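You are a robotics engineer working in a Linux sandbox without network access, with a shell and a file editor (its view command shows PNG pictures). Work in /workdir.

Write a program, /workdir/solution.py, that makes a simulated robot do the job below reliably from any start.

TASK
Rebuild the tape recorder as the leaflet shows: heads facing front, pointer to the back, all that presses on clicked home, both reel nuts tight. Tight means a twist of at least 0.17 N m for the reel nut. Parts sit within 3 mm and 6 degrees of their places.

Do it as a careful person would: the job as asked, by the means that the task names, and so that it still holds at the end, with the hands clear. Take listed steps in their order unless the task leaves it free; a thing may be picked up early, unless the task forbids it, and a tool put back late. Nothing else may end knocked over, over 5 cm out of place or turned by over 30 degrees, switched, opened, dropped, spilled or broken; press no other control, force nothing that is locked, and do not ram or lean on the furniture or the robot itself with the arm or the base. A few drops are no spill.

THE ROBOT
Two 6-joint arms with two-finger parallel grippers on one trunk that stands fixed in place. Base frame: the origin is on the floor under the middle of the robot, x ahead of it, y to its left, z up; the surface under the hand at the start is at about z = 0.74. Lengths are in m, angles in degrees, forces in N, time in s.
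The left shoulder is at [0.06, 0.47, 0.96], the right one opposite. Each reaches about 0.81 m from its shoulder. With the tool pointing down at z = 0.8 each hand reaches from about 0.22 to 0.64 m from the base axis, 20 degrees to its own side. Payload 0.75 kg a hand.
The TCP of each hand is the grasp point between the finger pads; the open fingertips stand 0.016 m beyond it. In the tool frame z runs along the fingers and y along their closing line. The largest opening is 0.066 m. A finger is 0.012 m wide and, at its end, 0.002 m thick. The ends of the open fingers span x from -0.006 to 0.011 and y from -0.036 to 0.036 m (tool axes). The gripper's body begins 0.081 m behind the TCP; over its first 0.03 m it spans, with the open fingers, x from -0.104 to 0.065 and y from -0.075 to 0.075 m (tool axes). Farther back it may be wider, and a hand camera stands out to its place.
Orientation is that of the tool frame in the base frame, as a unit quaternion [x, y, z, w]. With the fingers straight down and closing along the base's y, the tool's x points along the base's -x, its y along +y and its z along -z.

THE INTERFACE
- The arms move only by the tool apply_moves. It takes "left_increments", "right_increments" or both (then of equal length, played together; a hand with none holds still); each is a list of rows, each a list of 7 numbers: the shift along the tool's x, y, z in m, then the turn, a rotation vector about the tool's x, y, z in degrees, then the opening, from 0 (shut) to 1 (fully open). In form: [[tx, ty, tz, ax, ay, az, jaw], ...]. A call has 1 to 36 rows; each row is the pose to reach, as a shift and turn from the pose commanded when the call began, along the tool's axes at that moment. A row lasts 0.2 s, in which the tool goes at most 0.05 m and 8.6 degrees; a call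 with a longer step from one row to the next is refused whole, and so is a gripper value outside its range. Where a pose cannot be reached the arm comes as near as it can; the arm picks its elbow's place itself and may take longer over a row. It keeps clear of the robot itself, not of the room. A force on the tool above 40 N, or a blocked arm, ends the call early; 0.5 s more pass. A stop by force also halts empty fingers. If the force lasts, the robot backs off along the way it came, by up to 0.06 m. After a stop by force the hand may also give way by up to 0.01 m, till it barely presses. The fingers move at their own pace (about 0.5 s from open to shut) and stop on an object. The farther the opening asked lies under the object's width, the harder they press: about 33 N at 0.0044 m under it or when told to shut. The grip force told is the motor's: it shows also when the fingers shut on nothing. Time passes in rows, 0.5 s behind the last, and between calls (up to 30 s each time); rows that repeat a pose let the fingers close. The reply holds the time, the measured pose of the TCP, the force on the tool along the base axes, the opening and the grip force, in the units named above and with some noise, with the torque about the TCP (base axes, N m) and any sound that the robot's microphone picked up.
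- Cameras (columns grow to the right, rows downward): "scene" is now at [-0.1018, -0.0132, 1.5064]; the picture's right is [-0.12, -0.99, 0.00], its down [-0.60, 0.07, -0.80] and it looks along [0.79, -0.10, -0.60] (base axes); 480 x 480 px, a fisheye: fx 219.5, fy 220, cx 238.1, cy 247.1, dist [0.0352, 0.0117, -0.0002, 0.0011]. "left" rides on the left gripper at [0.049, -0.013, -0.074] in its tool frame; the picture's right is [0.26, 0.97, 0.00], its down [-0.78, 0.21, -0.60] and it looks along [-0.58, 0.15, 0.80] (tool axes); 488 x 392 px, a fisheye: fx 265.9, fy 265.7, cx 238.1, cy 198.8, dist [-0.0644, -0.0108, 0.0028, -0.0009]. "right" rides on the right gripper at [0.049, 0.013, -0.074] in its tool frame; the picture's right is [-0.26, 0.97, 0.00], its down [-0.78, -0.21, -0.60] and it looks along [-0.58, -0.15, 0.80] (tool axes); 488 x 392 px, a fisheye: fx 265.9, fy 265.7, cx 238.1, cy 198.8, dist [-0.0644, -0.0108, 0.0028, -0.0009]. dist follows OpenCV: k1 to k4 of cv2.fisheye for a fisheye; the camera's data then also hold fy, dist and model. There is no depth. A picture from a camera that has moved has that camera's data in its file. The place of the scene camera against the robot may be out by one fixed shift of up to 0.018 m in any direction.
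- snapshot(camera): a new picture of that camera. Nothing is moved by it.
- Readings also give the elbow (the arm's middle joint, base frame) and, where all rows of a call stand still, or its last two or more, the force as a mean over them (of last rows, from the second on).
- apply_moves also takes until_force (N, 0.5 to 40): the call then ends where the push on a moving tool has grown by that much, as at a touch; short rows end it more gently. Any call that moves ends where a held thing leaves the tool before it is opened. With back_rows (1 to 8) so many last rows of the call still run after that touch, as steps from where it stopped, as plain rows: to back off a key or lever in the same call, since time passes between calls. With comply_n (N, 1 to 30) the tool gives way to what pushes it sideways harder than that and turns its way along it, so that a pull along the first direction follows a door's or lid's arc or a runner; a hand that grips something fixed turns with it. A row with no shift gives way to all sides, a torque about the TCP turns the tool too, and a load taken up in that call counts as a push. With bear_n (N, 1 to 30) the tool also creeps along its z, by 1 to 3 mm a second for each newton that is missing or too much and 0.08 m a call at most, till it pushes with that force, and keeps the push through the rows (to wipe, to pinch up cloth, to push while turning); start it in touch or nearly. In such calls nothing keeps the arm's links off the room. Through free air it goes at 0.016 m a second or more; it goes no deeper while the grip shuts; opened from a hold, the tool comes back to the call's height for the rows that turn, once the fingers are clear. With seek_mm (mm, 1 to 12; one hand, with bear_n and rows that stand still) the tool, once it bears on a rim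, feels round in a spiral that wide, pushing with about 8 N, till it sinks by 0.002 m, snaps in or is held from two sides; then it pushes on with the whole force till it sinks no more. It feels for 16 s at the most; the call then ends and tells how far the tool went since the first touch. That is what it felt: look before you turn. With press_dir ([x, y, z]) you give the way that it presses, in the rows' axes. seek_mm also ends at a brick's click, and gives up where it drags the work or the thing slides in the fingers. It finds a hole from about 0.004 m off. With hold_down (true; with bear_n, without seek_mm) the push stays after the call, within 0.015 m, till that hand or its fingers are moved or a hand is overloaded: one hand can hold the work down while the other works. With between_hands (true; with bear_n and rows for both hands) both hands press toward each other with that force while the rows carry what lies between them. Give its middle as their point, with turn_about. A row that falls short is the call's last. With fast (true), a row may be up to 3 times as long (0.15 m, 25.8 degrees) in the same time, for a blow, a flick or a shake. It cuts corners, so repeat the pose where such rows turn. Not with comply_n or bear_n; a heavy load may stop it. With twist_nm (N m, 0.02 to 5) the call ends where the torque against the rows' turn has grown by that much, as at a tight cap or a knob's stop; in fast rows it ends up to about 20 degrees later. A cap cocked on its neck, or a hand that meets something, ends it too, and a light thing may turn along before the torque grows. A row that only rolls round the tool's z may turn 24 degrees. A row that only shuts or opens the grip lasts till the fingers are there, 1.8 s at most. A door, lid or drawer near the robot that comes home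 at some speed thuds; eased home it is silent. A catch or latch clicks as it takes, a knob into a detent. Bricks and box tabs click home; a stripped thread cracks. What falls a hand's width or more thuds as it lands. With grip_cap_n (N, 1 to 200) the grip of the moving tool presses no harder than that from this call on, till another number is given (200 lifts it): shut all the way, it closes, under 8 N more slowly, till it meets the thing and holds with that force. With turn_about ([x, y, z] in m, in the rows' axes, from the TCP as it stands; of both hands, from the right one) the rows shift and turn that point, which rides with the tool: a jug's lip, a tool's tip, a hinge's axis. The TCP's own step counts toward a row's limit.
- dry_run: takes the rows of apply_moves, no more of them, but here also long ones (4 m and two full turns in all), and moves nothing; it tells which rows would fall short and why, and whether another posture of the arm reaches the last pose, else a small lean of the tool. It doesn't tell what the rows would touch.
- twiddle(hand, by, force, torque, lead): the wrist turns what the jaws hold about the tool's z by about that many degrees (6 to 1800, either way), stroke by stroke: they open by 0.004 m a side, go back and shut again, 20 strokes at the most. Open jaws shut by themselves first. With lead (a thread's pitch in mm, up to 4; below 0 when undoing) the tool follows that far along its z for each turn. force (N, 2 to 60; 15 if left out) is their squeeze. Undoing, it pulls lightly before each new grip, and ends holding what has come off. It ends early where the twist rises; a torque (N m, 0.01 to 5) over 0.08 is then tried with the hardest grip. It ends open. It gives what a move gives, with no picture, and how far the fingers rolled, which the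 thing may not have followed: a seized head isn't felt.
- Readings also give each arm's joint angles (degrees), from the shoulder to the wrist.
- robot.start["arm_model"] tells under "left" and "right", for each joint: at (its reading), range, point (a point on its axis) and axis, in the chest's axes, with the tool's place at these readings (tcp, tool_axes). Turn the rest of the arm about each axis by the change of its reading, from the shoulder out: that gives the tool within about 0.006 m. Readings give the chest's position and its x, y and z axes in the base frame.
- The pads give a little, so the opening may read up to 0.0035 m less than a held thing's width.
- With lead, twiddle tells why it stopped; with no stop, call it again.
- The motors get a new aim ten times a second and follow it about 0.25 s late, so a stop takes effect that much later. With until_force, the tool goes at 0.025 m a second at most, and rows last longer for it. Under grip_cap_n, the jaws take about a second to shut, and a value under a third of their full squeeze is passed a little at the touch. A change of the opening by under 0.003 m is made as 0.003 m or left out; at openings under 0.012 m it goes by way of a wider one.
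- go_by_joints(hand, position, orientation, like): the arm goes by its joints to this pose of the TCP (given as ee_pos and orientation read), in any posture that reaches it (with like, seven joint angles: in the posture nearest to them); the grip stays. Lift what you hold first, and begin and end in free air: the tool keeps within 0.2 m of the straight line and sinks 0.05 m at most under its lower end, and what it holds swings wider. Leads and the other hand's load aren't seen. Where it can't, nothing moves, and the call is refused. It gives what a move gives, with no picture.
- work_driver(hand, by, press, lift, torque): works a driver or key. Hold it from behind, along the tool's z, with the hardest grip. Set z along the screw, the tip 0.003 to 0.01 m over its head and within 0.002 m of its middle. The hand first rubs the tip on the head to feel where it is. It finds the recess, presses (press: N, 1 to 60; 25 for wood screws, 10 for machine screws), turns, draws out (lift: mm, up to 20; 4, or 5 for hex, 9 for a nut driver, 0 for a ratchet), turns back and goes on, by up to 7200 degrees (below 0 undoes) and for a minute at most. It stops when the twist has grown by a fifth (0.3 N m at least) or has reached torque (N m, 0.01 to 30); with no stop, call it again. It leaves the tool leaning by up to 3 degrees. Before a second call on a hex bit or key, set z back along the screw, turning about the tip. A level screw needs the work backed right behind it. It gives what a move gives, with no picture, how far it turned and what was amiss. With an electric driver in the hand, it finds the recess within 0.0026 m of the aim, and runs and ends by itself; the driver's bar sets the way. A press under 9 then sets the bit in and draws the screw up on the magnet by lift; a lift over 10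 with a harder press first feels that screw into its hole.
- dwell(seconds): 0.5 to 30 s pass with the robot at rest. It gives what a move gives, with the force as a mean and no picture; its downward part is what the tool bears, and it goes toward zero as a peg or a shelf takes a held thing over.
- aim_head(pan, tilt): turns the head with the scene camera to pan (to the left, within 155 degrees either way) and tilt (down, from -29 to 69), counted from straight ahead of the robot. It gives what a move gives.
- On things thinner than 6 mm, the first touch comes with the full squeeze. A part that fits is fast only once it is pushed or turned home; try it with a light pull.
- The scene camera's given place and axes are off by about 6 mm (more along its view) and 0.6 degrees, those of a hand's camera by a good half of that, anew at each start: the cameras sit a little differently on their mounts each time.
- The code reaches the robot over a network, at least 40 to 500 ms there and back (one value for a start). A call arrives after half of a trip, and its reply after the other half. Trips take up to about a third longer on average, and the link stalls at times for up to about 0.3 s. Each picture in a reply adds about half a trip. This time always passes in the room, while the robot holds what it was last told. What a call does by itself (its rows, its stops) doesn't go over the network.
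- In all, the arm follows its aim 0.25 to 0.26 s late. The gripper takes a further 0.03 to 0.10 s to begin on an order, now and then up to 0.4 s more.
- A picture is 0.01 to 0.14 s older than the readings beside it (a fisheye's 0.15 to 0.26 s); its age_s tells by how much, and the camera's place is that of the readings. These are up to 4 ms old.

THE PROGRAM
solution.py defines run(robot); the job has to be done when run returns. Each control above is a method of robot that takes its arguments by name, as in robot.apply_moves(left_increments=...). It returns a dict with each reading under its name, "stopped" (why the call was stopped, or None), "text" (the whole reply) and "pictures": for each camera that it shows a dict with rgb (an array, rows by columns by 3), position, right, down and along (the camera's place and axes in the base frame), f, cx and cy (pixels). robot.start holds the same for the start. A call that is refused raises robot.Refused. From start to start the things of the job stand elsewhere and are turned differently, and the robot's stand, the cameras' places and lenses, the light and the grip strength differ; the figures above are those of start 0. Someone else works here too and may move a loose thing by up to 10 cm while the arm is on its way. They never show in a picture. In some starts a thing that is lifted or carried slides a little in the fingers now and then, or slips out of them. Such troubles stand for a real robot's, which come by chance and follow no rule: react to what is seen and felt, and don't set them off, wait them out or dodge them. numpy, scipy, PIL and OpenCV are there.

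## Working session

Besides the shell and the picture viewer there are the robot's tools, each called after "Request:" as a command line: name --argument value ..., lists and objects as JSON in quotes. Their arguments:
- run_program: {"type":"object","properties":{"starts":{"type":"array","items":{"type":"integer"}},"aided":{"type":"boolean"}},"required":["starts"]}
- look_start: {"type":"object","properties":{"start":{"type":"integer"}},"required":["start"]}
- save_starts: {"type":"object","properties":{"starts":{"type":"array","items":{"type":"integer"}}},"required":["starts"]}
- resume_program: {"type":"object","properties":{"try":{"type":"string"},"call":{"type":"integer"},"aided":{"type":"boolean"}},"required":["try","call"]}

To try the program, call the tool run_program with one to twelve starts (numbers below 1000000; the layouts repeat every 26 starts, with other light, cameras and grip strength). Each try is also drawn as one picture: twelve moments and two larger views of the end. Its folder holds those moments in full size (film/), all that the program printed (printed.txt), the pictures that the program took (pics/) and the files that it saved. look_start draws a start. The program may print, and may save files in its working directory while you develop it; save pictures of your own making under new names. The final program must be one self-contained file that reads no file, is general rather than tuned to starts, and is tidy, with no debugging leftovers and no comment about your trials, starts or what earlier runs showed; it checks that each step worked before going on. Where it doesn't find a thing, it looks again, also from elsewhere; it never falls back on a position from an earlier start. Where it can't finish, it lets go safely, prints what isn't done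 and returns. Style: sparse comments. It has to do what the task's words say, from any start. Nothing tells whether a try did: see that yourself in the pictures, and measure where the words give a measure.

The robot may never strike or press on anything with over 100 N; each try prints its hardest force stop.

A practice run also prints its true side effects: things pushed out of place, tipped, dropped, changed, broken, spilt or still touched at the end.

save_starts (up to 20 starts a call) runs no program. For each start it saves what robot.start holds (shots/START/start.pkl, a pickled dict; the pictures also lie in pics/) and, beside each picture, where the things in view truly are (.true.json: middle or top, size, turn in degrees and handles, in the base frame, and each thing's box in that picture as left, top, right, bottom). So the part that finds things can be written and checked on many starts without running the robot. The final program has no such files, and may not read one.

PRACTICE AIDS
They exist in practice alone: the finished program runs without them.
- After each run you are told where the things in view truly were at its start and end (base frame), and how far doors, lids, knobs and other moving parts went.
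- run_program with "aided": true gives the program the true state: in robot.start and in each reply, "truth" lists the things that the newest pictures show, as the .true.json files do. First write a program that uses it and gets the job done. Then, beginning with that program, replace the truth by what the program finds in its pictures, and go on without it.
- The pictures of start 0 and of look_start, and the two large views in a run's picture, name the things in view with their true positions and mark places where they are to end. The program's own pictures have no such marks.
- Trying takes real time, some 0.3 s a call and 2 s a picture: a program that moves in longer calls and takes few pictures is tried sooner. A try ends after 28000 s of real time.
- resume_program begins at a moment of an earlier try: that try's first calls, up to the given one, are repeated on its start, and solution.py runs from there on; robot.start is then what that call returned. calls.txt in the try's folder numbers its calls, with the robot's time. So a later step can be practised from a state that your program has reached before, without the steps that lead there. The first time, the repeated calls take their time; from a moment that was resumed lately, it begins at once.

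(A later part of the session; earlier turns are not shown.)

View /workdir/v/a.png

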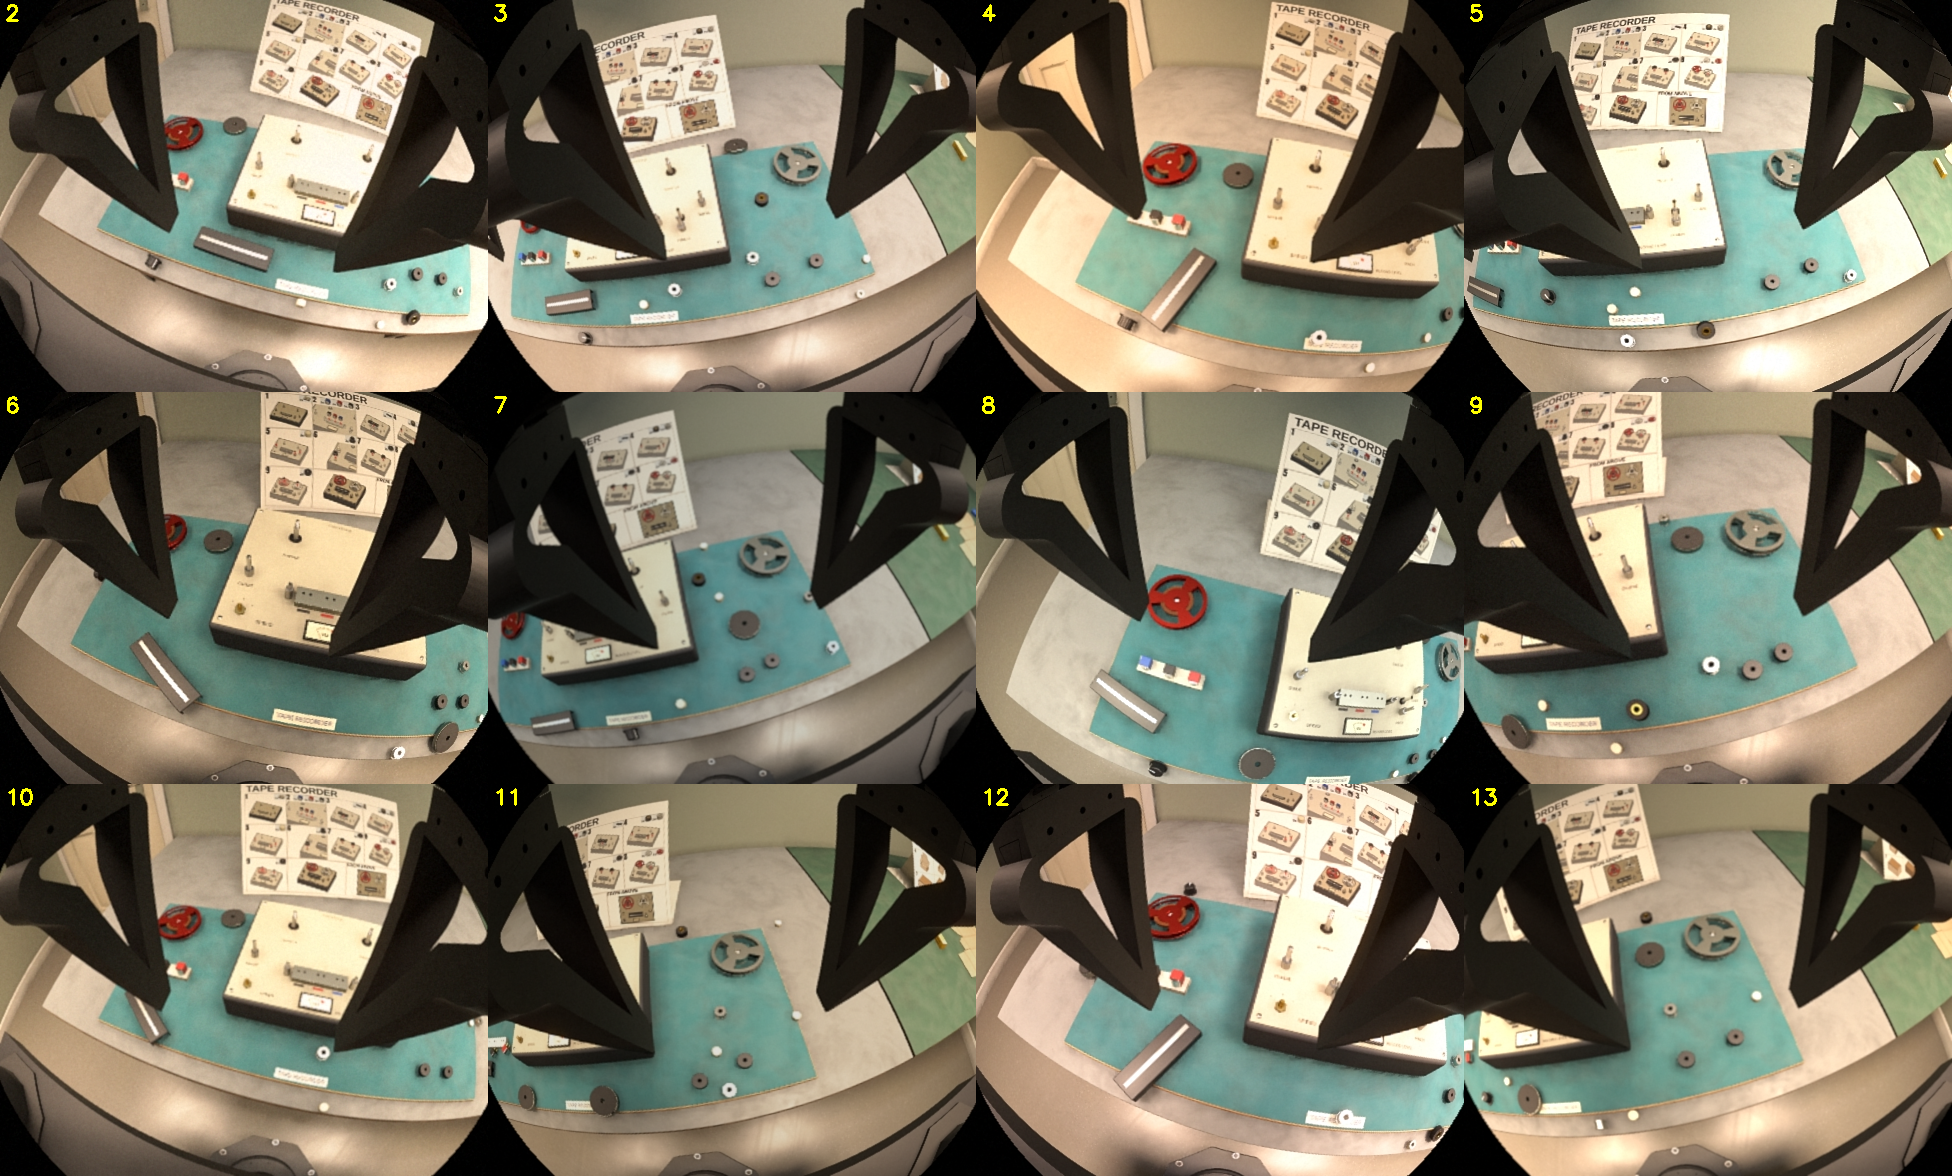

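```bash
mkdir -p /workdir/src /workdir/exp; cd /workdir; cat > src/dev.py <<'E'


# ---- development logging wrapper ----
import pickle as _pickle, time as _time, traceback as _tb, sys as _sys


class _Logged:
    def __init__(self, robot):
        self._r = robot
        self.start = robot.start
        self.Refused = robot.Refused
        self._f = open('log.pkl', 'wb')
        self.n = 0
        self.note('start', {}, robot.start)

    def note(self, name, kw, res):
        _pickle.dump((self.n, name, kw, res), self._f)
        self._f.flush()

    def __getattr__(self, name):
        def call(**kw):
            try:
                res = getattr(self._r, name)(**kw)
            except self.Refused as e:
                self.note('refused ' + name, kw, str(e))
                raise
            self.n += 1
            self.note(name, kw, res)
            return res
        return call


_run = run


def run(robot):
    global DEV
    DEV = _Logged(robot)
    out, _sys.stdout = _sys.stdout, open('out.txt', 'w', buffering=1)
    t0, c0 = _time.time(), _time.process_time()
    try:
        _run(DEV)
    except Exception:
        _tb.print_exc(file=_sys.stdout)
        print(_tb.format_exc()[-600:], file=out)
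    _sys.stdout = out
    print('real %.0f cpu %.0f calls %d' % (_time.time() - t0, _time.process_time() - c0, DEV.n))
E
cat > util.py <<'E'
import pickle, glob, numpy as np, cv2
def rundir(n): return glob.glob('/workdir/runs/%03d_*' % n)[0]
def load(n):
    out=[]
    with open(rundir(n)+'/log.pkl','rb') as f:
        while True:
            try: out.append(pickle.load(f))
            except EOFError: break
    return out
def mont(ims, cols, out, sc=1, labels=None):
    L=[]
    for i,a in enumerate(ims):
        if sc!=1: a=cv2.resize(a,None,fx=sc,fy=sc,interpolation=cv2.INTER_CUBIC if sc>1 else cv2.INTER_AREA)
        a=np.ascontiguousarray(a).copy()
        if labels is not None: cv2.putText(a,str(labels[i]),(3,14),0,0.5,(255,255,0),1)
        L.append(a)
    H=max(a.shape[0] for a in L);W=max(a.shape[1] for a in L)
    rows=(len(L)+cols-1)//cols
    M=np.zeros((rows*H,cols*W,3),np.uint8)
    for i,a in enumerate(L): M[i//cols*H:i//cols*H+a.shape[0],i%cols*W:i%cols*W+a.shape[1]]=a
    cv2.imwrite(out,M[...,::-1])
E
cat > exp/base.py <<'E'
import numpy as np
from scipy.spatial.transform import Rotation as Rot

def tool(yaw=0, pitch=0, roll=0):
    return Rot.from_euler('ZYX', [yaw, pitch, roll], degrees=True) * Rot.from_quat([0, 1, 0, 0])

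class Arm:
    def __init__(s, robot, h):
        s.r, s.h = robot, h
        s.last = robot.start
        s.p = np.array(s.last[h + '_ee_pos']); s.R = Rot.from_quat(s.last[h + '_orientation'])
        s.jaw = 1.0
    def joints(s, p, R):
        s.last = s.r.go_by_joints(hand=s.h, position=list(p), orientation=list(R.as_quat()))
        s.p, s.R = np.array(p, float), R
    def go(s, p, R=None, jaw=None, hold=1, step=0.03, **kw):
        R = s.R if R is None else R
        if jaw is not None: s.jaw = jaw
        d = s.R.inv().apply(np.array(p) - s.p); rv = (s.R.inv() * R).as_rotvec(degrees=True)
        n = int(max(np.linalg.norm(d) / step, np.linalg.norm(rv) / 7)) + 1
        rows = [list(d * (i + 1) / n) + list(rv * (i + 1) / n) + [s.jaw] for i in range(n)]
        rows += [rows[-1]] * hold
        s.last = s.r.apply_moves(**{s.h + '_increments': rows}, **kw)
        s.p, s.R = np.array(p, float), R
        s.r.note('cmd', {}, (s.h, s.p, s.R.as_matrix()))
        if s.last['stopped']: print('STOP', s.last['stopped'])
        return s.last
    def snap(s):
        return s.r.snapshot(camera=s.h)
E
cat > exp/e1.py <<'E'
def run(robot):
    L, R = Arm(robot, 'left'), Arm(robot, 'right')
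    L.joints([0.40, 0.30, 0.95], tool(-20)); print(L.last['text'])
    R.joints([0.34, -0.25, 0.95], tool(20)); print(R.last['text'])
    print(robot.dry_run(left_increments=[[-0.3, -0.3, 0, 0, 0, 0, 1]])['text'])
    print(robot.dry_run(left_increments=[[0, 0, 0, 0, 0, 0, 1]])['text'])
    p0 = np.array([0.45, 0.15, 0.90])
    L.go(p0, tool(-20))
    for ax in range(3):
        e = np.eye(3)[ax]
        for k in list(range(1, 11)) + list(range(9, -11, -1)) + list(range(-9, 1)):
            L.go(p0 + e * 0.001 * k, hold=0)
    for k in range(5): robot.dwell(seconds=2)
    for x in (0.40, 0.50):
        for y in (0.24, 0.16, 0.08):
            L.go([x, y, 0.93], tool(-10, -10 if x > 0.45 else 0)); L.snap()
    L.go([0.36, 0.2, 0.90], tool(0, 20)); L.snap()
    L.go([0.40, 0.14, 0.88], tool(-60, 0)); L.snap()
    L.go([0.45, 0.2, 0.88], tool(-90, -20)); L.snap()
    L.go([0.45, 0.25, 0.88], tool(-90, -50)); L.snap()
    L.go([0.45, 0.22, 0.88], tool(40, 0)); L.snap()
    L.go([0.52, 0.2, 0.88], tool(-30, 0)); L.snap()
    L.go([0.34, 0.15, 0.85], tool(-20, -40)); L.snap()
    L.go([0.35, 0.3, 0.95], tool(-10, 0)); L.snap()
    for j in (0.75, 0.5, 0.35, 0.2, 0.0):
        L.go(L.p, jaw=j, hold=3); L.snap()
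    for x in (0.40, 0.48):
        for y in (-0.04, 0.04, 0.10):
            R.go([x, y, 0.93], tool(15, -20 if x > 0.45 else -10, 15)); R.snap()
    R.go([0.45, 0.0, 0.88], tool(90, -20)); R.snap()
    R.go([0.45, -0.03, 0.86], tool(90, -50)); R.snap()
    R.go([0.35, -0.1, 0.95], tool(10, 0)); R.snap()
    for j in (0.75, 0.5, 0.35, 0.2, 0.0):
        R.go(R.p, jaw=j, hold=3); R.snap()
E
cat exp/base.py exp/e1.py src/dev.py > solution.py
```

```text
(no output)
```

Request:
run_program --starts '[0]' --aided true

```text
start 0: the program ran to its end; ended at 192 s after 196 calls; force stops 0; side effects: none; picture: runs/004_start0/film.png
truly, at the start (base frame, m): guide roller middle [0.326, 0.126, 0.758], turned 139.0 degrees; guide roller middle [0.378, -0.23, 0.758], turned 173.0 degrees; rubber pinch roller middle [0.386, -0.134, 0.758], turned -13.0 degrees; reel platform middle [0.603, 0.327, 0.757], turned -5.0 degrees; reel platform middle [0.305, -0.246, 0.757], turned -42.0 degrees; red tape reel middle [0.542, 0.443, 0.765], turned -110.0 degrees; empty silver reel middle [0.543, -0.193, 0.765], turned -70.0 degrees; black erase head middle [0.447, 0.417, 0.759], turned 32.0 degrees; red record head middle [0.422, 0.377, 0.766], turned -90.0 degrees; blue play head middle [0.422, 0.453, 0.766], turned -90.0 degrees; head cover middle [0.291, 0.285, 0.758], turned -101.0 degrees; roller cap middle [0.527, -0.061, 0.756], turned 76.0 degrees; roller cap middle [0.311, 0.014, 0.756], turned -33.0 degrees; roller cap middle [0.448, -0.236, 0.756], turned -58.0 degrees; speed knob middle [0.264, 0.064, 0.751], turned 87.0 degrees; reel nut middle [0.332, -0.095, 0.758], turned -90.0 degrees
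truly, at the end (base frame, m): guide roller middle [0.326, 0.126, 0.758], turned 139.0 degrees; guide roller middle [0.378, -0.23, 0.758], turned 173.0 degrees; rubber pinch roller middle [0.386, -0.134, 0.758], turned -13.0 degrees; reel platform middle [0.603, 0.327, 0.757], turned -5.0 degrees; reel platform middle [0.305, -0.246, 0.757], turned -42.0 degrees; red tape reel middle [0.542, 0.443, 0.765], turned -110.0 degrees; empty silver reel middle [0.543, -0.193, 0.765], turned -70.0 degrees; black erase head middle [0.447, 0.417, 0.759], turned 33.0 degrees; red record head middle [0.422, 0.377, 0.766], turned -90.0 degrees; blue play head middle [0.422, 0.453, 0.766], turned -90.0 degrees; head cover middle [0.291, 0.285, 0.758], turned -101.0 degrees; roller cap middle [0.311, 0.014, 0.756], turned -33.0 degrees; speed knob middle [0.264, 0.064, 0.751], turned 87.0 degrees; reel nut middle [0.332, -0.095, 0.758], turned -90.0 degrees; reel nut middle [0.332, -0.157, 0.758], turned -90.0 degrees; tape recorder deck middle [0.477, 0.125, 0.803], turned -90.0 degrees
real 203 cpu 0 calls 196
```

```bash
cd /workdir; grep -v "^right\|^chest\|^head" runs/004_start0/out.txt | cut -c1-400 | tail -32; cat > a1.py <<'E'
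from util import *
from scipy.spatial.transform import Rotation as Rot
np.set_printoptions(precision=1,suppress=True,linewidth=200)
L=load(4)
last=None;k=0
for n,name,kw,res in L:
    if name in('apply_moves','dwell','go_by_joints'): last=res
    if name=='dwell': print('dwell',(np.array(res['left_ee_pos'])-[.45,.15,.9])*1000,res['left_wrist_force'])
    if name=='cmd':
        h,p,R=res;k+=1
        if k<123 and k%2==1:
            e=(np.array(last[h+'_ee_pos'])-[.45,.15,.9])*1000
            er=(Rot.from_quat(last[h+'_orientation'])*Rot.from_matrix(R).inv()).as_rotvec(degrees=True)
            print(last['t'],(p-[.45,.15,.9])*1000,e,er,last[h+'_wrist_force'],last[h+'_joint angles'])
    if name=='snapshot':
        for t in res['truth']:
            if 'deck' in t['name']: d=t
print(d)
E
python3 a1.py
```

```text
t: 1.2
left_ee_pos: [0.3984, 0.2988, 0.9478]
left_orientation: [0.172, 0.985, 0.003, -0.004]
left_wrist_force: [0.6, 0.1, 2.1]
left_torque: [-0.02, 0.08, 0.11]
left_opening: 0.0659
left_gripper_force: 0.0
left_joint angles: [26.9, 7.6, 0.0, 102.2, -0.1, 70.7, 7.1]
left_elbow: [0.1478, 0.4249, 1.2489]
t: 3.1
left_ee_pos: [0.3985, 0.2988, 0.9467]
left_orientation: [0.173, 0.985, 0.003, -0.005]
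left_wrist_force: [-0.2, -0.6, 3.0]
left_torque: [0.01, 0.08, 0.1]
left_opening: 0.0659
left_gripper_force: 0.1
left_joint angles: [26.9, 7.7, 0.0, 102.3, -0.1, 70.6, 7.0]
left_elbow: [0.1489, 0.4249, 1.2488]
left hand would fall short: row 1 (row 1: the arm is stretched; short by 0.199 m and 0.0 degrees; no clear posture reaches the last pose from here)
every row is in reach
5.3 [0. 0. 0.] [-3.   4.7 -9.3] [ 1.   1.  -0.3] [-6.3, 7.1, -0.3] [39.2, 33.9, 0.0, 72.7, -0.1, 74.9, 18.9]
7.0 [2. 0. 0.] [-1.6  3.7 -9. ] [ 1.   1.  -0.3] [-7.9, 5.9, -0.3] [39.2, 34.2, 0.0, 72.0, -0.1, 75.2, 18.9]
8.7 [4. 0. 0.] [-0.4  2.5 -9.2] [ 1.   1.  -0.3] [-8.5, 6.7, 0.8] [39.2, 34.6, 0.0, 71.5, -0.1, 75.4, 18.9]
10.4 [6. 0. 0.] [ 0.4  2.  -9.9] [ 1.   1.  -0.3] [-8.2, 7.4, -0.1] [39.2, 34.8, 0.0, 71.2, -0.1, 75.5, 18.9]
12.1 [8. 0. 0.] [ 1.6  1.1 -9. ] [ 1.   1.  -0.3] [-8.9, 5.9, -1.0] [39.2, 35.0, 0.0, 70.6, -0.1, 75.8, 18.9]
13.7 [10.  0.  0.] [ 4.4  0.9 -9.3] [ 1.   1.  -0.1] [-8.4, 7.4, 0.3] [39.0, 35.5, 0.0, 69.7, -0.1, 76.2, 18.9]
15.4 [8. 0. 0.] [ 4.8  0.6 -9.3] [ 0.9  1.  -0.1] [-0.2, 0.4, 1.1] [39.0, 35.6, 0.0, 69.7, -0.1, 76.1, 18.9]
17.1 [6. 0. 0.] [  4.4   1.  -10.8] [ 0.9  1.  -0.1] [5.1, -2.4, 1.6] [39.0, 35.6, 0.0, 70.0, -0.1, 75.8, 18.9]
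18.7 [4. 0. 0.] [  2.2   2.5 -14.2] [ 1.2  1.3 -0.1] [7.5, -4.5, 0.4] [39.0, 35.6, 0.0, 70.6, -0.1, 75.6, 18.9]
20.4 [2. 0. 0.] [  0.9   3.  -15.8] [ 1.4  1.5 -0.2] [9.1, -6.7, -0.5] [39.1, 35.6, 0.0, 71.0, -0.1, 75.5, 18.9]
22.1 [0. 0. 0.] [ -1.1   3.6 -18.4] [ 1.5  1.7 -0.2] [10.2, -8.0, -1.4] [39.2, 35.5, 0.0, 71.7, -0.1, 75.1, 19.0]
23.8 [-2.  0.  0.] [ -2.6   3.7 -17.9] [ 1.5  1.7 -0.2] [9.5, -6.6, -1.5] [39.3, 35.2, 0.0, 72.1, -0.1, 75.0, 19.1]
25.5 [-4.  0.  0.] [ -5.1   3.  -18.3] [ 1.6  1.7 -0.2] [8.4, -5.2, -1.7] [39.5, 35.0, 0.0, 72.6, -0.1, 74.8, 19.3]
27.4 [-6.  0.  0.] [ -6.6   3.1 -18. ] [ 1.6  1.7 -0.2] [9.1, -7.5, -2.0] [39.6, 34.7, 0.0, 73.1, -0.1, 74.6, 19.5]
29.2 [-8.  0.  0.] [ -8.    3.7 -18.8] [ 1.6  1.7 -0.2] [10.2, -6.5, -1.0] [39.7, 34.4, 0.0, 73.7, -0.1, 74.2, 19.6]
30.8 [-10.   0.   0.] [-10.    3.7 -19.3] [ 1.6  1.7 -0.2] [8.8, -6.9, -0.6] [39.8, 34.1, 0.0, 74.2, -0.1, 73.9, 19.7]
32.5 [-8.  0.  0.] [-10.3   3.8 -19.1] [ 1.6  1.7 -0.2] [1.4, -1.0, -3.2] [39.8, 34.1, 0.0, 74.3, -0.1, 74.0, 19.7]
34.2 [-6.  0.  0.] [-10.7   3.5 -18.2] [ 1.6  1.8 -0.2] [-2.1, 3.3, -2.2] [39.9, 34.1, 0.0, 74.1, -0.1, 74.2, 19.7]
35.9 [-4.  0.  0.] [ -9.    2.8 -15.1] [ 1.4  1.5 -0.2] [-4.2, 4.3, -2.6] [39.8, 34.0, 0.0, 73.5, -0.1, 74.6, 19.7]
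37.6 [-2.  0.  0.] [ -7.6   1.7 -12.3] [ 1.3  1.4 -0.1] [-5.0, 5.2, -1.1] [39.8, 34.0, 0.0, 73.0, -0.1, 74.8, 19.7]
39.3 [0. 0. 0.] [ -6.5   1.4 -10.9] [ 1.1  1.2 -0. ] [-8.1, 5.0, -0.6] [39.8, 34.0, 0.0, 72.7, -0.1, 74.9, 19.7]
41.0 [0. 2. 0.] [ -5.1   2.  -10.7] [ 1.   1.1 -0. ] [2.0, -2.9, -0.2] [39.6, 34.1, 0.0, 72.7, -0.1, 74.8, 19.6]
42.6 [0. 4. 0.] [ -3.6   4.  -11.9] [ 1.  1. -0.] [4.7, -3.4, 0.7] [39.3, 34.1, 0.0, 72.9, -0.1, 74.6, 19.3]
44.3 [0. 6. 0.] [ -2.8   5.6 -12.5] [ 1.   1.1 -0. ] [5.0, -5.4, 0.5] [39.1, 34.1, 0.0, 73.0, -0.1, 74.6, 19.1]
46.0 [0. 8. 0.] [ -3.4   7.  -13.8] [ 1.2  1.3 -0. ] [5.6, -5.6, -0.3] [39.1, 34.0, 0.0, 73.3, -0.1, 74.4, 19.0]
47.7 [ 0. 10.  0.] [ -3.4   9.9 -16. ] [ 1.4  1.5 -0. ] [6.1, -6.2, -0.7] [38.8, 34.0, 0.0, 73.8, -0.1, 74.3, 18.8]
49.4 [0. 8. 0.] [ -3.5  10.  -15.9] [ 1.4  1.5 -0. ] [4.3, -2.5, -2.2] [38.8, 34.0, 0.0, 73.8, -0.1, 74.2, 18.8]
51.0 [0. 6. 0.] [ -3.4  10.3 -15.1] [ 1.4  1.6 -0. ] [-3.5, 3.0, -1.8] [38.8, 34.0, 0.0, 73.7, -0.1, 74.5, 18.8]
52.7 [0. 4. 0.] [ -2.5   8.5 -12.8] [ 1.3  1.3 -0. ] [-5.2, 5.4, -1.1] [38.8, 34.0, 0.0, 73.3, -0.1, 74.6, 18.8]
54.4 [0. 2. 0.] [ -2.4   6.7 -10.5] [ 1.1  1.2 -0.1] [-6.6, 5.6, -0.9] [39.0, 34.0, 0.0, 72.8, -0.1, 74.9, 18.8]
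56.1 [0. 0. 0.] [-2.2  4.2 -8.9] [ 1.   1.  -0.2] [-7.6, 6.8, -0.7] [39.2, 34.0, 0.0, 72.3, -0.1, 75.1, 19.0]
57.8 [ 0. -2.  0.] [-1.8  2.2 -9.2] [ 1.   1.  -0.2] [-8.0, 7.5, -0.2] [39.4, 34.3, 0.0, 71.8, -0.1, 75.3, 19.2]
59.5 [ 0. -4.  0.] [-2.5  0.3 -9.3] [ 1.   1.  -0.2] [-7.8, 7.3, -0.2] [39.6, 34.5, 0.0, 71.6, -0.1, 75.3, 19.4]
61.3 [ 0. -6.  0.] [-3.  -0.2 -9. ] [ 1.   1.  -0.1] [-6.9, 6.3, -0.4] [39.7, 34.5, 0.0, 71.5, -0.1, 75.5, 19.5]
63.1 [ 0. -8.  0.] [-3.3 -2.4 -9.3] [ 1.   1.  -0.1] [-7.5, 7.1, -0.4] [39.9, 34.8, 0.0, 71.1, -0.1, 75.6, 19.7]
64.8 [  0. -10.   0.] [-2.5 -3.5 -8.7] [ 1.   1.  -0.1] [-8.3, 6.3, 0.1] [39.9, 35.0, 0.0, 70.6, -0.1, 75.8, 19.8]
66.5 [ 0. -8.  0.] [-2.6 -3.9 -8.5] [ 1.   1.  -0.1] [-2.2, 3.4, 0.6] [39.9, 35.0, 0.0, 70.6, -0.1, 75.9, 19.8]
68.2 [ 0. -6.  0.] [-2.3 -4.2 -9. ] [ 1.   0.9 -0.1] [3.8, -1.4, 1.4] [39.9, 35.0, 0.0, 70.6, -0.1, 75.6, 19.8]
69.9 [ 0. -4.  0.] [ -3.3  -3.1 -11.7] [ 1.1  1.1 -0. ] [5.0, -4.2, 0.2] [39.9, 35.0, 0.0, 71.1, -0.1, 75.4, 19.8]
71.5 [ 0. -2.  0.] [ -4.3  -2.3 -13.4] [ 1.1  1.2 -0.1] [5.2, -7.4, 0.7] [39.9, 35.0, 0.0, 71.5, -0.1, 75.2, 19.8]
73.2 [0. 0. 0.] [ -3.7  -0.3 -14.7] [ 1.2  1.3 -0. ] [6.1, -5.5, -0.4] [39.7, 35.0, 0.0, 71.8, -0.1, 75.0, 19.7]
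74.9 [0. 0. 2.] [ -4.6   0.6 -14.5] [ 1.5  1.5 -0. ] [0.8, -1.8, -1.1] [39.7, 35.0, 0.0, 71.8, -0.1, 75.4, 19.7]
76.6 [0. 0. 4.] [ -5.2   1.2 -14.4] [ 1.6  1.7 -0. ] [-0.3, -0.4, -3.1] [39.7, 35.0, 0.0, 71.8, -0.1, 75.6, 19.7]
78.3 [0. 0. 6.] [ -5.8   1.6 -13.5] [ 1.7  1.8 -0. ] [0.8, -1.7, -3.9] [39.7, 34.9, 0.0, 71.8, -0.1, 75.9, 19.7]
80.0 [0. 0. 8.] [ -5.8   2.2 -11.8] [ 1.9  2.  -0. ] [-0.4, 0.0, -3.8] [39.7, 34.9, 0.0, 71.5, -0.1, 76.4, 19.6]
81.6 [ 0.  0. 10.] [ -6.    2.6 -10.9] [ 1.9  2.1 -0.1] [-0.3, 0.0, -4.5] [39.7, 34.8, 0.0, 71.4, -0.1, 76.7, 19.6]
83.3 [0. 0. 8.] [ -4.9   1.5 -10.4] [ 1.7  1.8 -0. ] [5.4, -5.2, -2.1] [39.6, 34.8, 0.0, 71.3, -0.1, 76.4, 19.6]
85.0 [0. 0. 6.] [ -4.    1.  -10.1] [ 1.5  1.5 -0. ] [6.8, -6.6, 0.1] [39.6, 34.8, 0.0, 71.3, -0.1, 76.1, 19.6]
86.7 [0. 0. 4.] [ -3.2   0.3 -10.3] [ 1.3  1.3 -0. ] [3.9, -4.5, 0.2] [39.6, 34.8, 0.0, 71.3, -0.1, 75.8, 19.6]
88.3 [0. 0. 2.] [ -3.1   0.3 -11.1] [ 1.1  1.2 -0. ] [3.9, -3.3, 0.0] [39.6, 34.8, 0.0, 71.5, -0.1, 75.5, 19.6]
90.0 [0. 0. 0.] [ -3.4   0.4 -12.4] [ 1.1  1.2 -0. ] [1.1, -1.6, -0.5] [39.6, 34.7, 0.0, 71.8, -0.1, 75.2, 19.6]
91.7 [ 0.  0. -2.] [ -2.7   0.3 -13.1] [ 1.   1.1 -0. ] [5.6, -4.6, 1.4] [39.6, 34.7, 0.0, 71.9, -0.1, 74.9, 19.6]
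93.4 [ 0.  0. -4.] [ -3.1   0.4 -15.1] [ 1.  1. -0.] [3.4, -4.2, 1.3] [39.6, 34.8, 0.0, 72.3, -0.1, 74.4, 19.6]
95.1 [ 0.  0. -6.] [ -3.5   0.9 -16.9] [ 1.  1. -0.] [3.5, -3.7, 1.0] [39.6, 34.8, 0.0, 72.7, -0.1, 74.0, 19.6]
96.7 [ 0.  0. -8.] [ -3.2   0.8 -17.1] [ 1.   0.9 -0. ] [0.2, 0.1, 2.3] [39.6, 34.8, 0.0, 72.7, -0.1, 73.9, 19.6]
98.4 [  0.   0. -10.] [ -2.3   0.  -17.1] [ 0.8  0.7 -0. ] [1.3, -1.1, 2.3] [39.6, 34.8, 0.0, 72.7, -0.1, 73.6, 19.6]
100.1 [ 0.  0. -8.] [ -3.    0.6 -17.8] [ 0.9  0.8 -0. ] [-0.5, 1.1, 1.1] [39.6, 34.8, 0.0, 72.8, -0.1, 73.7, 19.6]
101.8 [ 0.  0. -6.] [ -3.9   1.4 -17.7] [ 1.1  1.1 -0. ] [-5.0, 2.8, 0.0] [39.6, 34.8, 0.0, 72.8, -0.1, 74.0, 19.6]
103.5 [ 0.  0. -4.] [ -4.3   2.2 -17.5] [ 1.3  1.4 -0. ] [-3.3, 2.8, -1.2] [39.6, 34.8, 0.0, 72.7, -0.1, 74.3, 19.6]
105.1 [ 0.  0. -2.] [ -4.8   2.7 -17.2] [ 1.4  1.4 -0. ] [-1.5, 1.3, -1.3] [39.6, 34.8, 0.0, 72.7, -0.1, 74.6, 19.6]
106.8 [0. 0. 0.] [ -5.1   2.6 -16.1] [ 1.6  1.6 -0. ] [-5.0, 2.8, -2.3] [39.6, 34.8, 0.0, 72.5, -0.1, 74.9, 19.6]
dwell [ -4.6   2.5 -15.6] [-3.0, 3.1, -3.1]
dwell [ -4.3   2.3 -15.2] [-0.1, 0.3, -0.9]
dwell [ -4.4   2.2 -14.9] [0.6, -0.5, -0.9]
dwell [ -4.2   2.1 -14.6] [1.4, -0.8, -0.8]
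dwell [ -4.1   2.1 -14.4] [1.0, -0.4, -0.5]
{'name': 'tape recorder deck', 'centre': [0.477, 0.125, 0.803], 'size': [0.29, 0.23, 0.104], 'yaw': -90.0, 'tilt': 0, 'foot_top_z': [0.751, 0.855]}
```

```bash
cd /workdir; cat > kin0.py <<'E'
import numpy as np
from scipy.spatial.transform import Rotation as Rot
UP=np.hypot(.3,.06);OFF=np.arctan2(.06,.3);FORE=.3;HAND=.1997
def Rz(a): c,s=np.cos(a),np.sin(a); return np.array([[c,-s,0],[s,c,0],[0,0,1]])
def Ry(a): c,s=np.cos(a),np.sin(a); return np.array([[c,0,s],[0,1,0],[-s,0,c]])
def fk(h,q,full=False):
    s=1 if h=='left' else -1
    S=np.array([.06,.47*s,.96])
    A=Rz(-s*q[0]); E=S+A@Ry(q[1]+OFF)@[0,0,UP]
    B=A@Ry(q[1]+q[2]); W=E+B@[0,0,FORE]
    C=B@Rz(-s*q[3]); D=C@Ry(q[4]); R=D@Rz(-s*q[5])
    P=W+R[:,2]*HAND
    if full: return P,R,np.array([S,S,E,W,W,W]),np.array([[0,0,-s],A[:,1],A[:,1],-s*B[:,2],C[:,1],-s*D[:,2]])
    return P,R
def ik(h,P,R):
    s=1 if h=='left' else -1
    d=P-R[:,2]*HAND-np.array([.06,.47*s,.96])
    hd=np.arctan2(d[1],d[0]);r=np.linalg.norm(d)
    e=np.arccos(np.clip((r*r-UP*UP-FORE*FORE)/(2*UP*FORE),-1,1))
    a=np.arctan2(np.hypot(d[0],d[1]),d[2])-np.arctan2(FORE*np.sin(e),UP+FORE*np.cos(e))
    M=(Rz(hd)@Ry(a+e)).T@R
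    return np.array([-s*hd,a-OFF,e+OFF,-s*np.arctan2(M[1,2],M[0,2]),np.arccos(M[2,2]),-s*np.arctan2(M[2,1],-M[2,0])])
def jq(res,h): return np.radians(np.array(res[h+'_joint angles'])[[0,1,3,4,5,6]])
E
cat > a1.py <<'E'
from util import *
from kin0 import *
np.set_printoptions(precision=2,suppress=True,linewidth=200)
L=load(4)
last=None;k=0;rows=[]
for n,name,kw,res in L:
    if name in('apply_moves','dwell','go_by_joints'): last=res
    if name=='cmd':
        h,p,R=res;k+=1
        q=jq(last,h);P,Rm=fk(h,q)
        Pm=np.array(last[h+'_ee_pos']);Rr=Rot.from_quat(last[h+'_orientation']).as_matrix()
        qc=ik(h,p,R); qm=ik(h,Pm,Rr)
        _,_,pts,ax=fk(h,q,True)
        J=np.vstack([np.cross(ax,P-pts).T,ax.T])
        tau=J.T@np.r_[last[h+'_wrist_force'],last[h+'_torque']]
        rows.append(np.r_[np.degrees(qc),np.degrees(q),tau,np.degrees(qm)])
        if k>121: print(h,(P-Pm)*1000,Rot.from_matrix(Rm@Rr.T).as_rotvec(degrees=True),np.degrees(qc-q),tau)
rows=np.array(rows)[:121]
W=600;H=300;im=np.full((H*3,W*3,3),255,np.uint8)
for j in range(6):
    x0,y0=j%3*W,j//3*H
    for c,col in ((rows[:,j],(255,0,0)),(rows[:,6+j],(0,0,255))):
        c=(c-rows[:,j].mean())*45
        cv2.polylines(im,[np.c_[x0+np.arange(121)*4.9,y0+H/2-c].astype(np.int32)],False,col)
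for j in range(6):
    e=rows[:,j]-rows[:,6+j]
    print(j,'err range',e.min(),e.max(),'tau',rows[:,12+j].min(),rows[:,12+j].max(),np.polyfit(e,rows[:,12+j],1))
    for a,b in zip(e,rows[:,12+j]): cv2.circle(im,(int(150+j*300+a*80),int(750-b*60)),2,(0,0,0))
cv2.imwrite('v/a.png',im)
E
python3 a1.py
```

```text
left [ 0.52 -0.07 -0.14] [-0.05  0.04 -0.06] [-0.12 -1.61  0.03 -0.2  -0.32  0.68] [ 0.12  0.02 -2.33 -0.06 -1.58 -0.1 ]
left [ 0.01 -0.48 -0.07] [ 0.08  0.02 -0.17] [ 0.26 -0.82 -0.35 -0.1  -0.23  0.56] [ 0.44  0.91  3.12  0.08  1.88 -0.11]
left [ 0.44 -0.42  0.34] [-0.03 -0.06 -0.07] [ 0.22 -0.62 -0.64 -0.1  -0.14  0.52] [-0.16  1.19  3.41 -0.15  2.33 -0.12]
left [ 0.51 -0.12  0.33] [-0.02 -0.01 -0.02] [-0.11 -2.1   0.54 -0.08 -0.77 -0.42] [ 0.2   0.18 -2.76  0.02 -2.08  0.08]
left [ 0.03 -0.43 -0.14] [ 0.04 -0.02 -0.09] [ 0.03 -0.56 -0.88 -0.16 -0.04  0.35] [ 0.14  1.    3.17  0.11  2.16 -0.11]
left [ 0.04 -0.21 -0.62] [ 0.11  0.06 -0.07] [ 0.01 -0.27 -1.68 -0.24  0.31  0.36] [-0.5   1.4   3.56 -0.03  3.04 -0.11]
left [ 0.55 -0.35 -0.49] [-0.14  0.06  0.05] [-0.36 -1.79 -0.37  0.15  0.47 -0.16] [-0.28  0.15 -2.59  0.18 -1.87  0.07]
left [ 0.03 -0.4  -0.45] [ 0.01  0.02 -0.07] [ 0.14 -0.52 -0.6  -0.1  -0.18 -0.26] [0.3  0.06 1.49 0.22 1.13 0.09]
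left [ 0.15 -0.02 -0.61] [ 0.17  0.01 -0.11] [-0.25 -1.64 -0.29  0.22  0.12 -0.11] [ 0.01  0.6  -1.52  0.23 -1.27  0.06]
left [ 0.61 -0.06 -0.15] [ 0.01  0.   -0.06] [-0.15 -0.6   0.23  0.63  0.18 -0.58] [ 0.09 -0.92 -0.71  0.29  0.01  0.04]
left [ 0.7  -0.1  -0.08] [-0.07  0.04 -0.04] [ 0.16 -0.61 -0.69 -0.1  -0.    0.26] [-0.18  0.4   2.42 -0.16  1.53 -0.07]
left [0.35 0.03 0.23] [ 0.   -0.01 -0.07] [-0.29 -0.45 -1.07 -0.    0.22 -0.09] [0.36 0.65 2.84 0.25 2.14 0.11]
left [ 0.05 -0.43  0.17] [-0.08  0.   -0.06] [ 0.4  -1.43 -0.01 -0.5   0.51  0.91] [ 0.18  0.69 -1.5  -0.26 -0.61 -0.02]
left [ 0.16 -0.11 -0.31] [-0.07  0.11 -0.05] [-0.12 -0.9  -1.12 -0.2   0.22 -0.12] [0.42 1.19 1.52 0.24 0.28 0.1 ]
left [ 0.3  -0.43 -0.17] [-0.07  0.11 -0.05] [-0.12 -0.9  -0.82 -0.2  -0.08 -0.12] [0.04 0.83 1.52 0.1  0.47 0.06]
left [ 0.44 -0.35  0.01] [ 0.01  0.06 -0.09] [-0.12 -0.9  -0.72 -0.1  -0.18 -0.12] [0.19 0.89 0.91 0.18 0.03 0.02]
left [ 0.24 -0.35 -0.19] [ 0.12  0.05 -0.09] [-0.12 -0.9  -0.72 -0.1  -0.18 -0.12] [0.22 0.58 0.81 0.27 0.24 0.07]
left [-0.16 -0.45 -0.29] [ 0.12  0.05 -0.09] [-0.12 -0.9  -0.72 -0.1  -0.18 -0.12] [0.2  0.55 0.82 0.23 0.26 0.04]
left [ 0.31 -0.47  0.56] [-0.   -0.04 -0.13] [-0.12 -0.8  -0.62 -0.   -0.18 -0.12] [-0.13  0.61  0.59  0.01  0.08  0.03]
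right [-0.05  0.23 -0.79] [-0.08 -0.02  0.1 ] [-0.04 -0.67 -0.97  0.38 -0.24 -0.29] [-0.13  0.57  2.84 -0.29  2.02 -0.09]
right [ 0.43  0.22 -0.12] [-0.01 -0.04 -0.02] [ 0.08 -0.76 -0.65  0.12 -0.29 -0.08] [ 0.52  1.18  3.48  0.09  2.93 -0.06]
right [ 0.3  -0.31 -0.52] [-0.12  0.03  0.01] [ 1.38  1.05 -3.69 -0.37  0.69  1.43] [ 0.13 -0.15  0.56  0.08  1.16 -0.11]
right [ 0.46 -0.19 -0.64] [-0.1   0.09  0.02] [ 1.88  1.26 -5.91 -0.88  1.86  2.33] [ 0.5  -0.5  -3.27  0.23 -2.25  0.03]
right [-0.21  0.11 -0.67] [-0.15 -0.    0.07] [  1.66   7.25 -15.9   -0.79   6.66   2.21] [-0.12  2.38  4.21 -0.12  3.03 -0.07]
right [ 0.27 -0.24 -0.26] [-0.04 -0.02 -0.04] [ 2.59  0.77 -2.59 -1.06 -0.09  2.62] [-0.47 -0.71  0.07 -0.11  0.77 -0.07]
right [-0.08  0.74 -0.07] [-0.05 -0.    0.17] [  2.75   5.91 -15.3   -1.3    6.17   5.04] [-0.76  0.04 -2.97  0.03 -2.58  0.04]
right [ 0.26  0.64 -0.09] [-0.   -0.   -0.02] [ 3.95  2.04 -7.84 -2.44 -1.34  6.98] [-1.31  0.52 -1.97  0.42 -1.47  0.02]
right [0.01 0.21 0.06] [-0.02  0.07  0.03] [  3.81   6.06 -11.65   0.1    3.99   3.91] [-0.1   0.75  2.76 -0.04  1.55 -0.07]
right [0.55 0.47 0.33] [0.14 0.02 0.03] [  3.81   6.06 -11.55   0.1    4.29   3.91] [-0.34  0.62  0.81 -0.24  0.38 -0.12]
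right [ 0.33 -0.14 -0.7 ] [-0.02  0.07  0.03] [  3.81   5.96 -11.55   0.1    3.99   3.91] [-0.36  0.75  2.2  -0.23  1.15 -0.07]
right [ 0.46  0.31 -0.23] [0.03 0.01 0.04] [  3.81   5.96 -11.45   0.1    4.29   3.81] [-0.16 -0.08 -0.34 -0.13 -0.12 -0.08]
right [-0.2   0.54 -0.31] [-0.07  0.11  0.14] [  3.71   5.96 -11.45   0.1    3.99   3.81] [-0.    0.79  1.89 -0.08  0.92 -0.06]
right [-0.1   0.19 -0.5 ] [-0.1   0.09  0.21] [  3.71   5.96 -11.45   0.3    3.99   3.71] [-0.22  0.75  1.94 -0.07  0.98 -0.08]
0 err range -0.47021220267609465 0.3363583092738196 tau -0.6723916224393695 1.1105785069515253 [-0.86 -0.09]
1 err range -2.424709566518519 -0.3571913860327669 tau -1.2106902641755528 2.173706039120191 [0.14 0.48]
2 err range -1.1758479218448912 0.48164513720419677 tau -3.2994352185890783 3.2184676331509383 [-4.71 -1.45]
3 err range 0.1 0.1 tau -0.299317496592097 0.47102270418178444 [0.08 0.01]
4 err range -0.45084467367210834 0.13462443103280464 tau -2.551047740294723 2.2594652291978363 [6.87 0.91]
5 err range -0.41859422382008304 0.4693172423647347 tau -0.11945968674208869 0.13023586002013976 [-0.25  0.01]/workdir/a1.py:27: RankWarning: Polyfit may be poorly conditioned
  print(j,'err range',e.min(),e.max(),'tau',rows[:,12+j].min(),rows[:,12+j].max(),np.polyfit(e,rows[:,12+j],1))
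```

View /workdir/v/a.png

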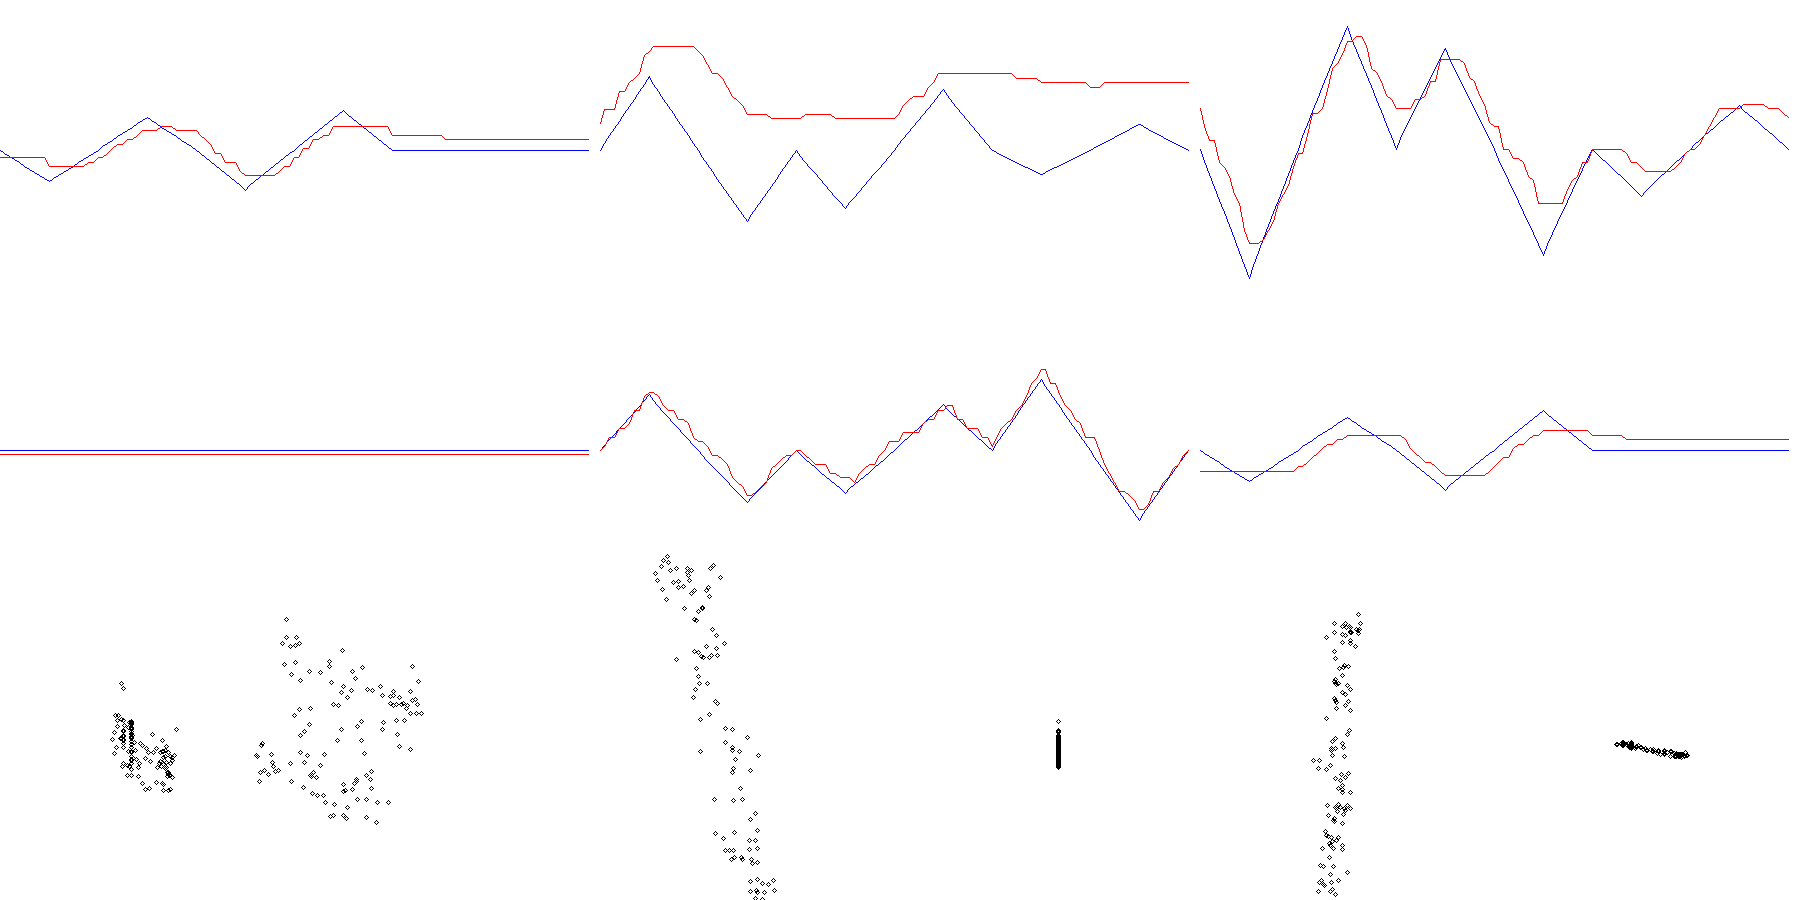

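```bash
cd /workdir; cat > a1.py <<'E'
from util import *
from kin0 import *
np.set_printoptions(precision=4,suppress=True,linewidth=200)
L=load(4)
ims=[];lab=[]
for n,name,kw,res in L:
    if name=='apply_moves' and n>165:
        last=res
        ex=[l for l in res['text'].split('\n') if l.split(':')[0] not in res or l.startswith('right_ee') ]
        if n<182: print(n,ex,[k for k in res if k not in L[0][3]])
    if name=='cmd' and 165<n<182: print(res[1])
    if name=='snapshot':
        for c,p in res['pictures'].items(): ims.append(p['rgb'][::-1,::-1]);lab.append(n)
mont(ims[:16],4,'v/a.png',1,lab)
mont(ims[16:],4,'v/b.png',1,lab[16:])
E
python3 a1.py
```

```text
167 ['right_ee_pos: [0.3378, -0.252, 0.9436]'] ['left_mean force', 'right_mean force', "left joints allow a turn about the tool's z of"]
[0.35 0.3  0.95]
169 ['right_ee_pos: [0.3968, -0.0451, 0.9182]'] ["right joints allow a turn about the tool's z of"]
[ 0.4  -0.04  0.93]
171 ['right_ee_pos: [0.3984, 0.036, 0.9177]'] ["right joints allow a turn about the tool's z of"]
[0.4  0.04 0.93]
173 ['right_ee_pos: [0.3997, 0.0736, 0.9159]'] ['right hand out of reach, approached as far as the arm can', "right joints allow a turn about the tool's z of"]
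[0.4  0.1  0.93]
175 ['right_ee_pos: [0.4779, -0.0652, 0.9082]'] ["right joints allow a turn about the tool's z of"]
[ 0.48 -0.04  0.93]
177 ['right_ee_pos: [0.4768, 0.0106, 0.9168]'] ["right joints allow a turn about the tool's z of"]
[0.48 0.04 0.93]
179 ['right_ee_pos: [0.4769, 0.0516, 0.9137]'] ['right hand out of reach, approached as far as the arm can', "right joints allow a turn about the tool's z of"]
[0.48 0.1  0.93]
181 ['right_ee_pos: [0.4429, -0.0455, 0.8568]'] ["right joints allow a turn about the tool's z of"]
[0.45 0.   0.88]
```

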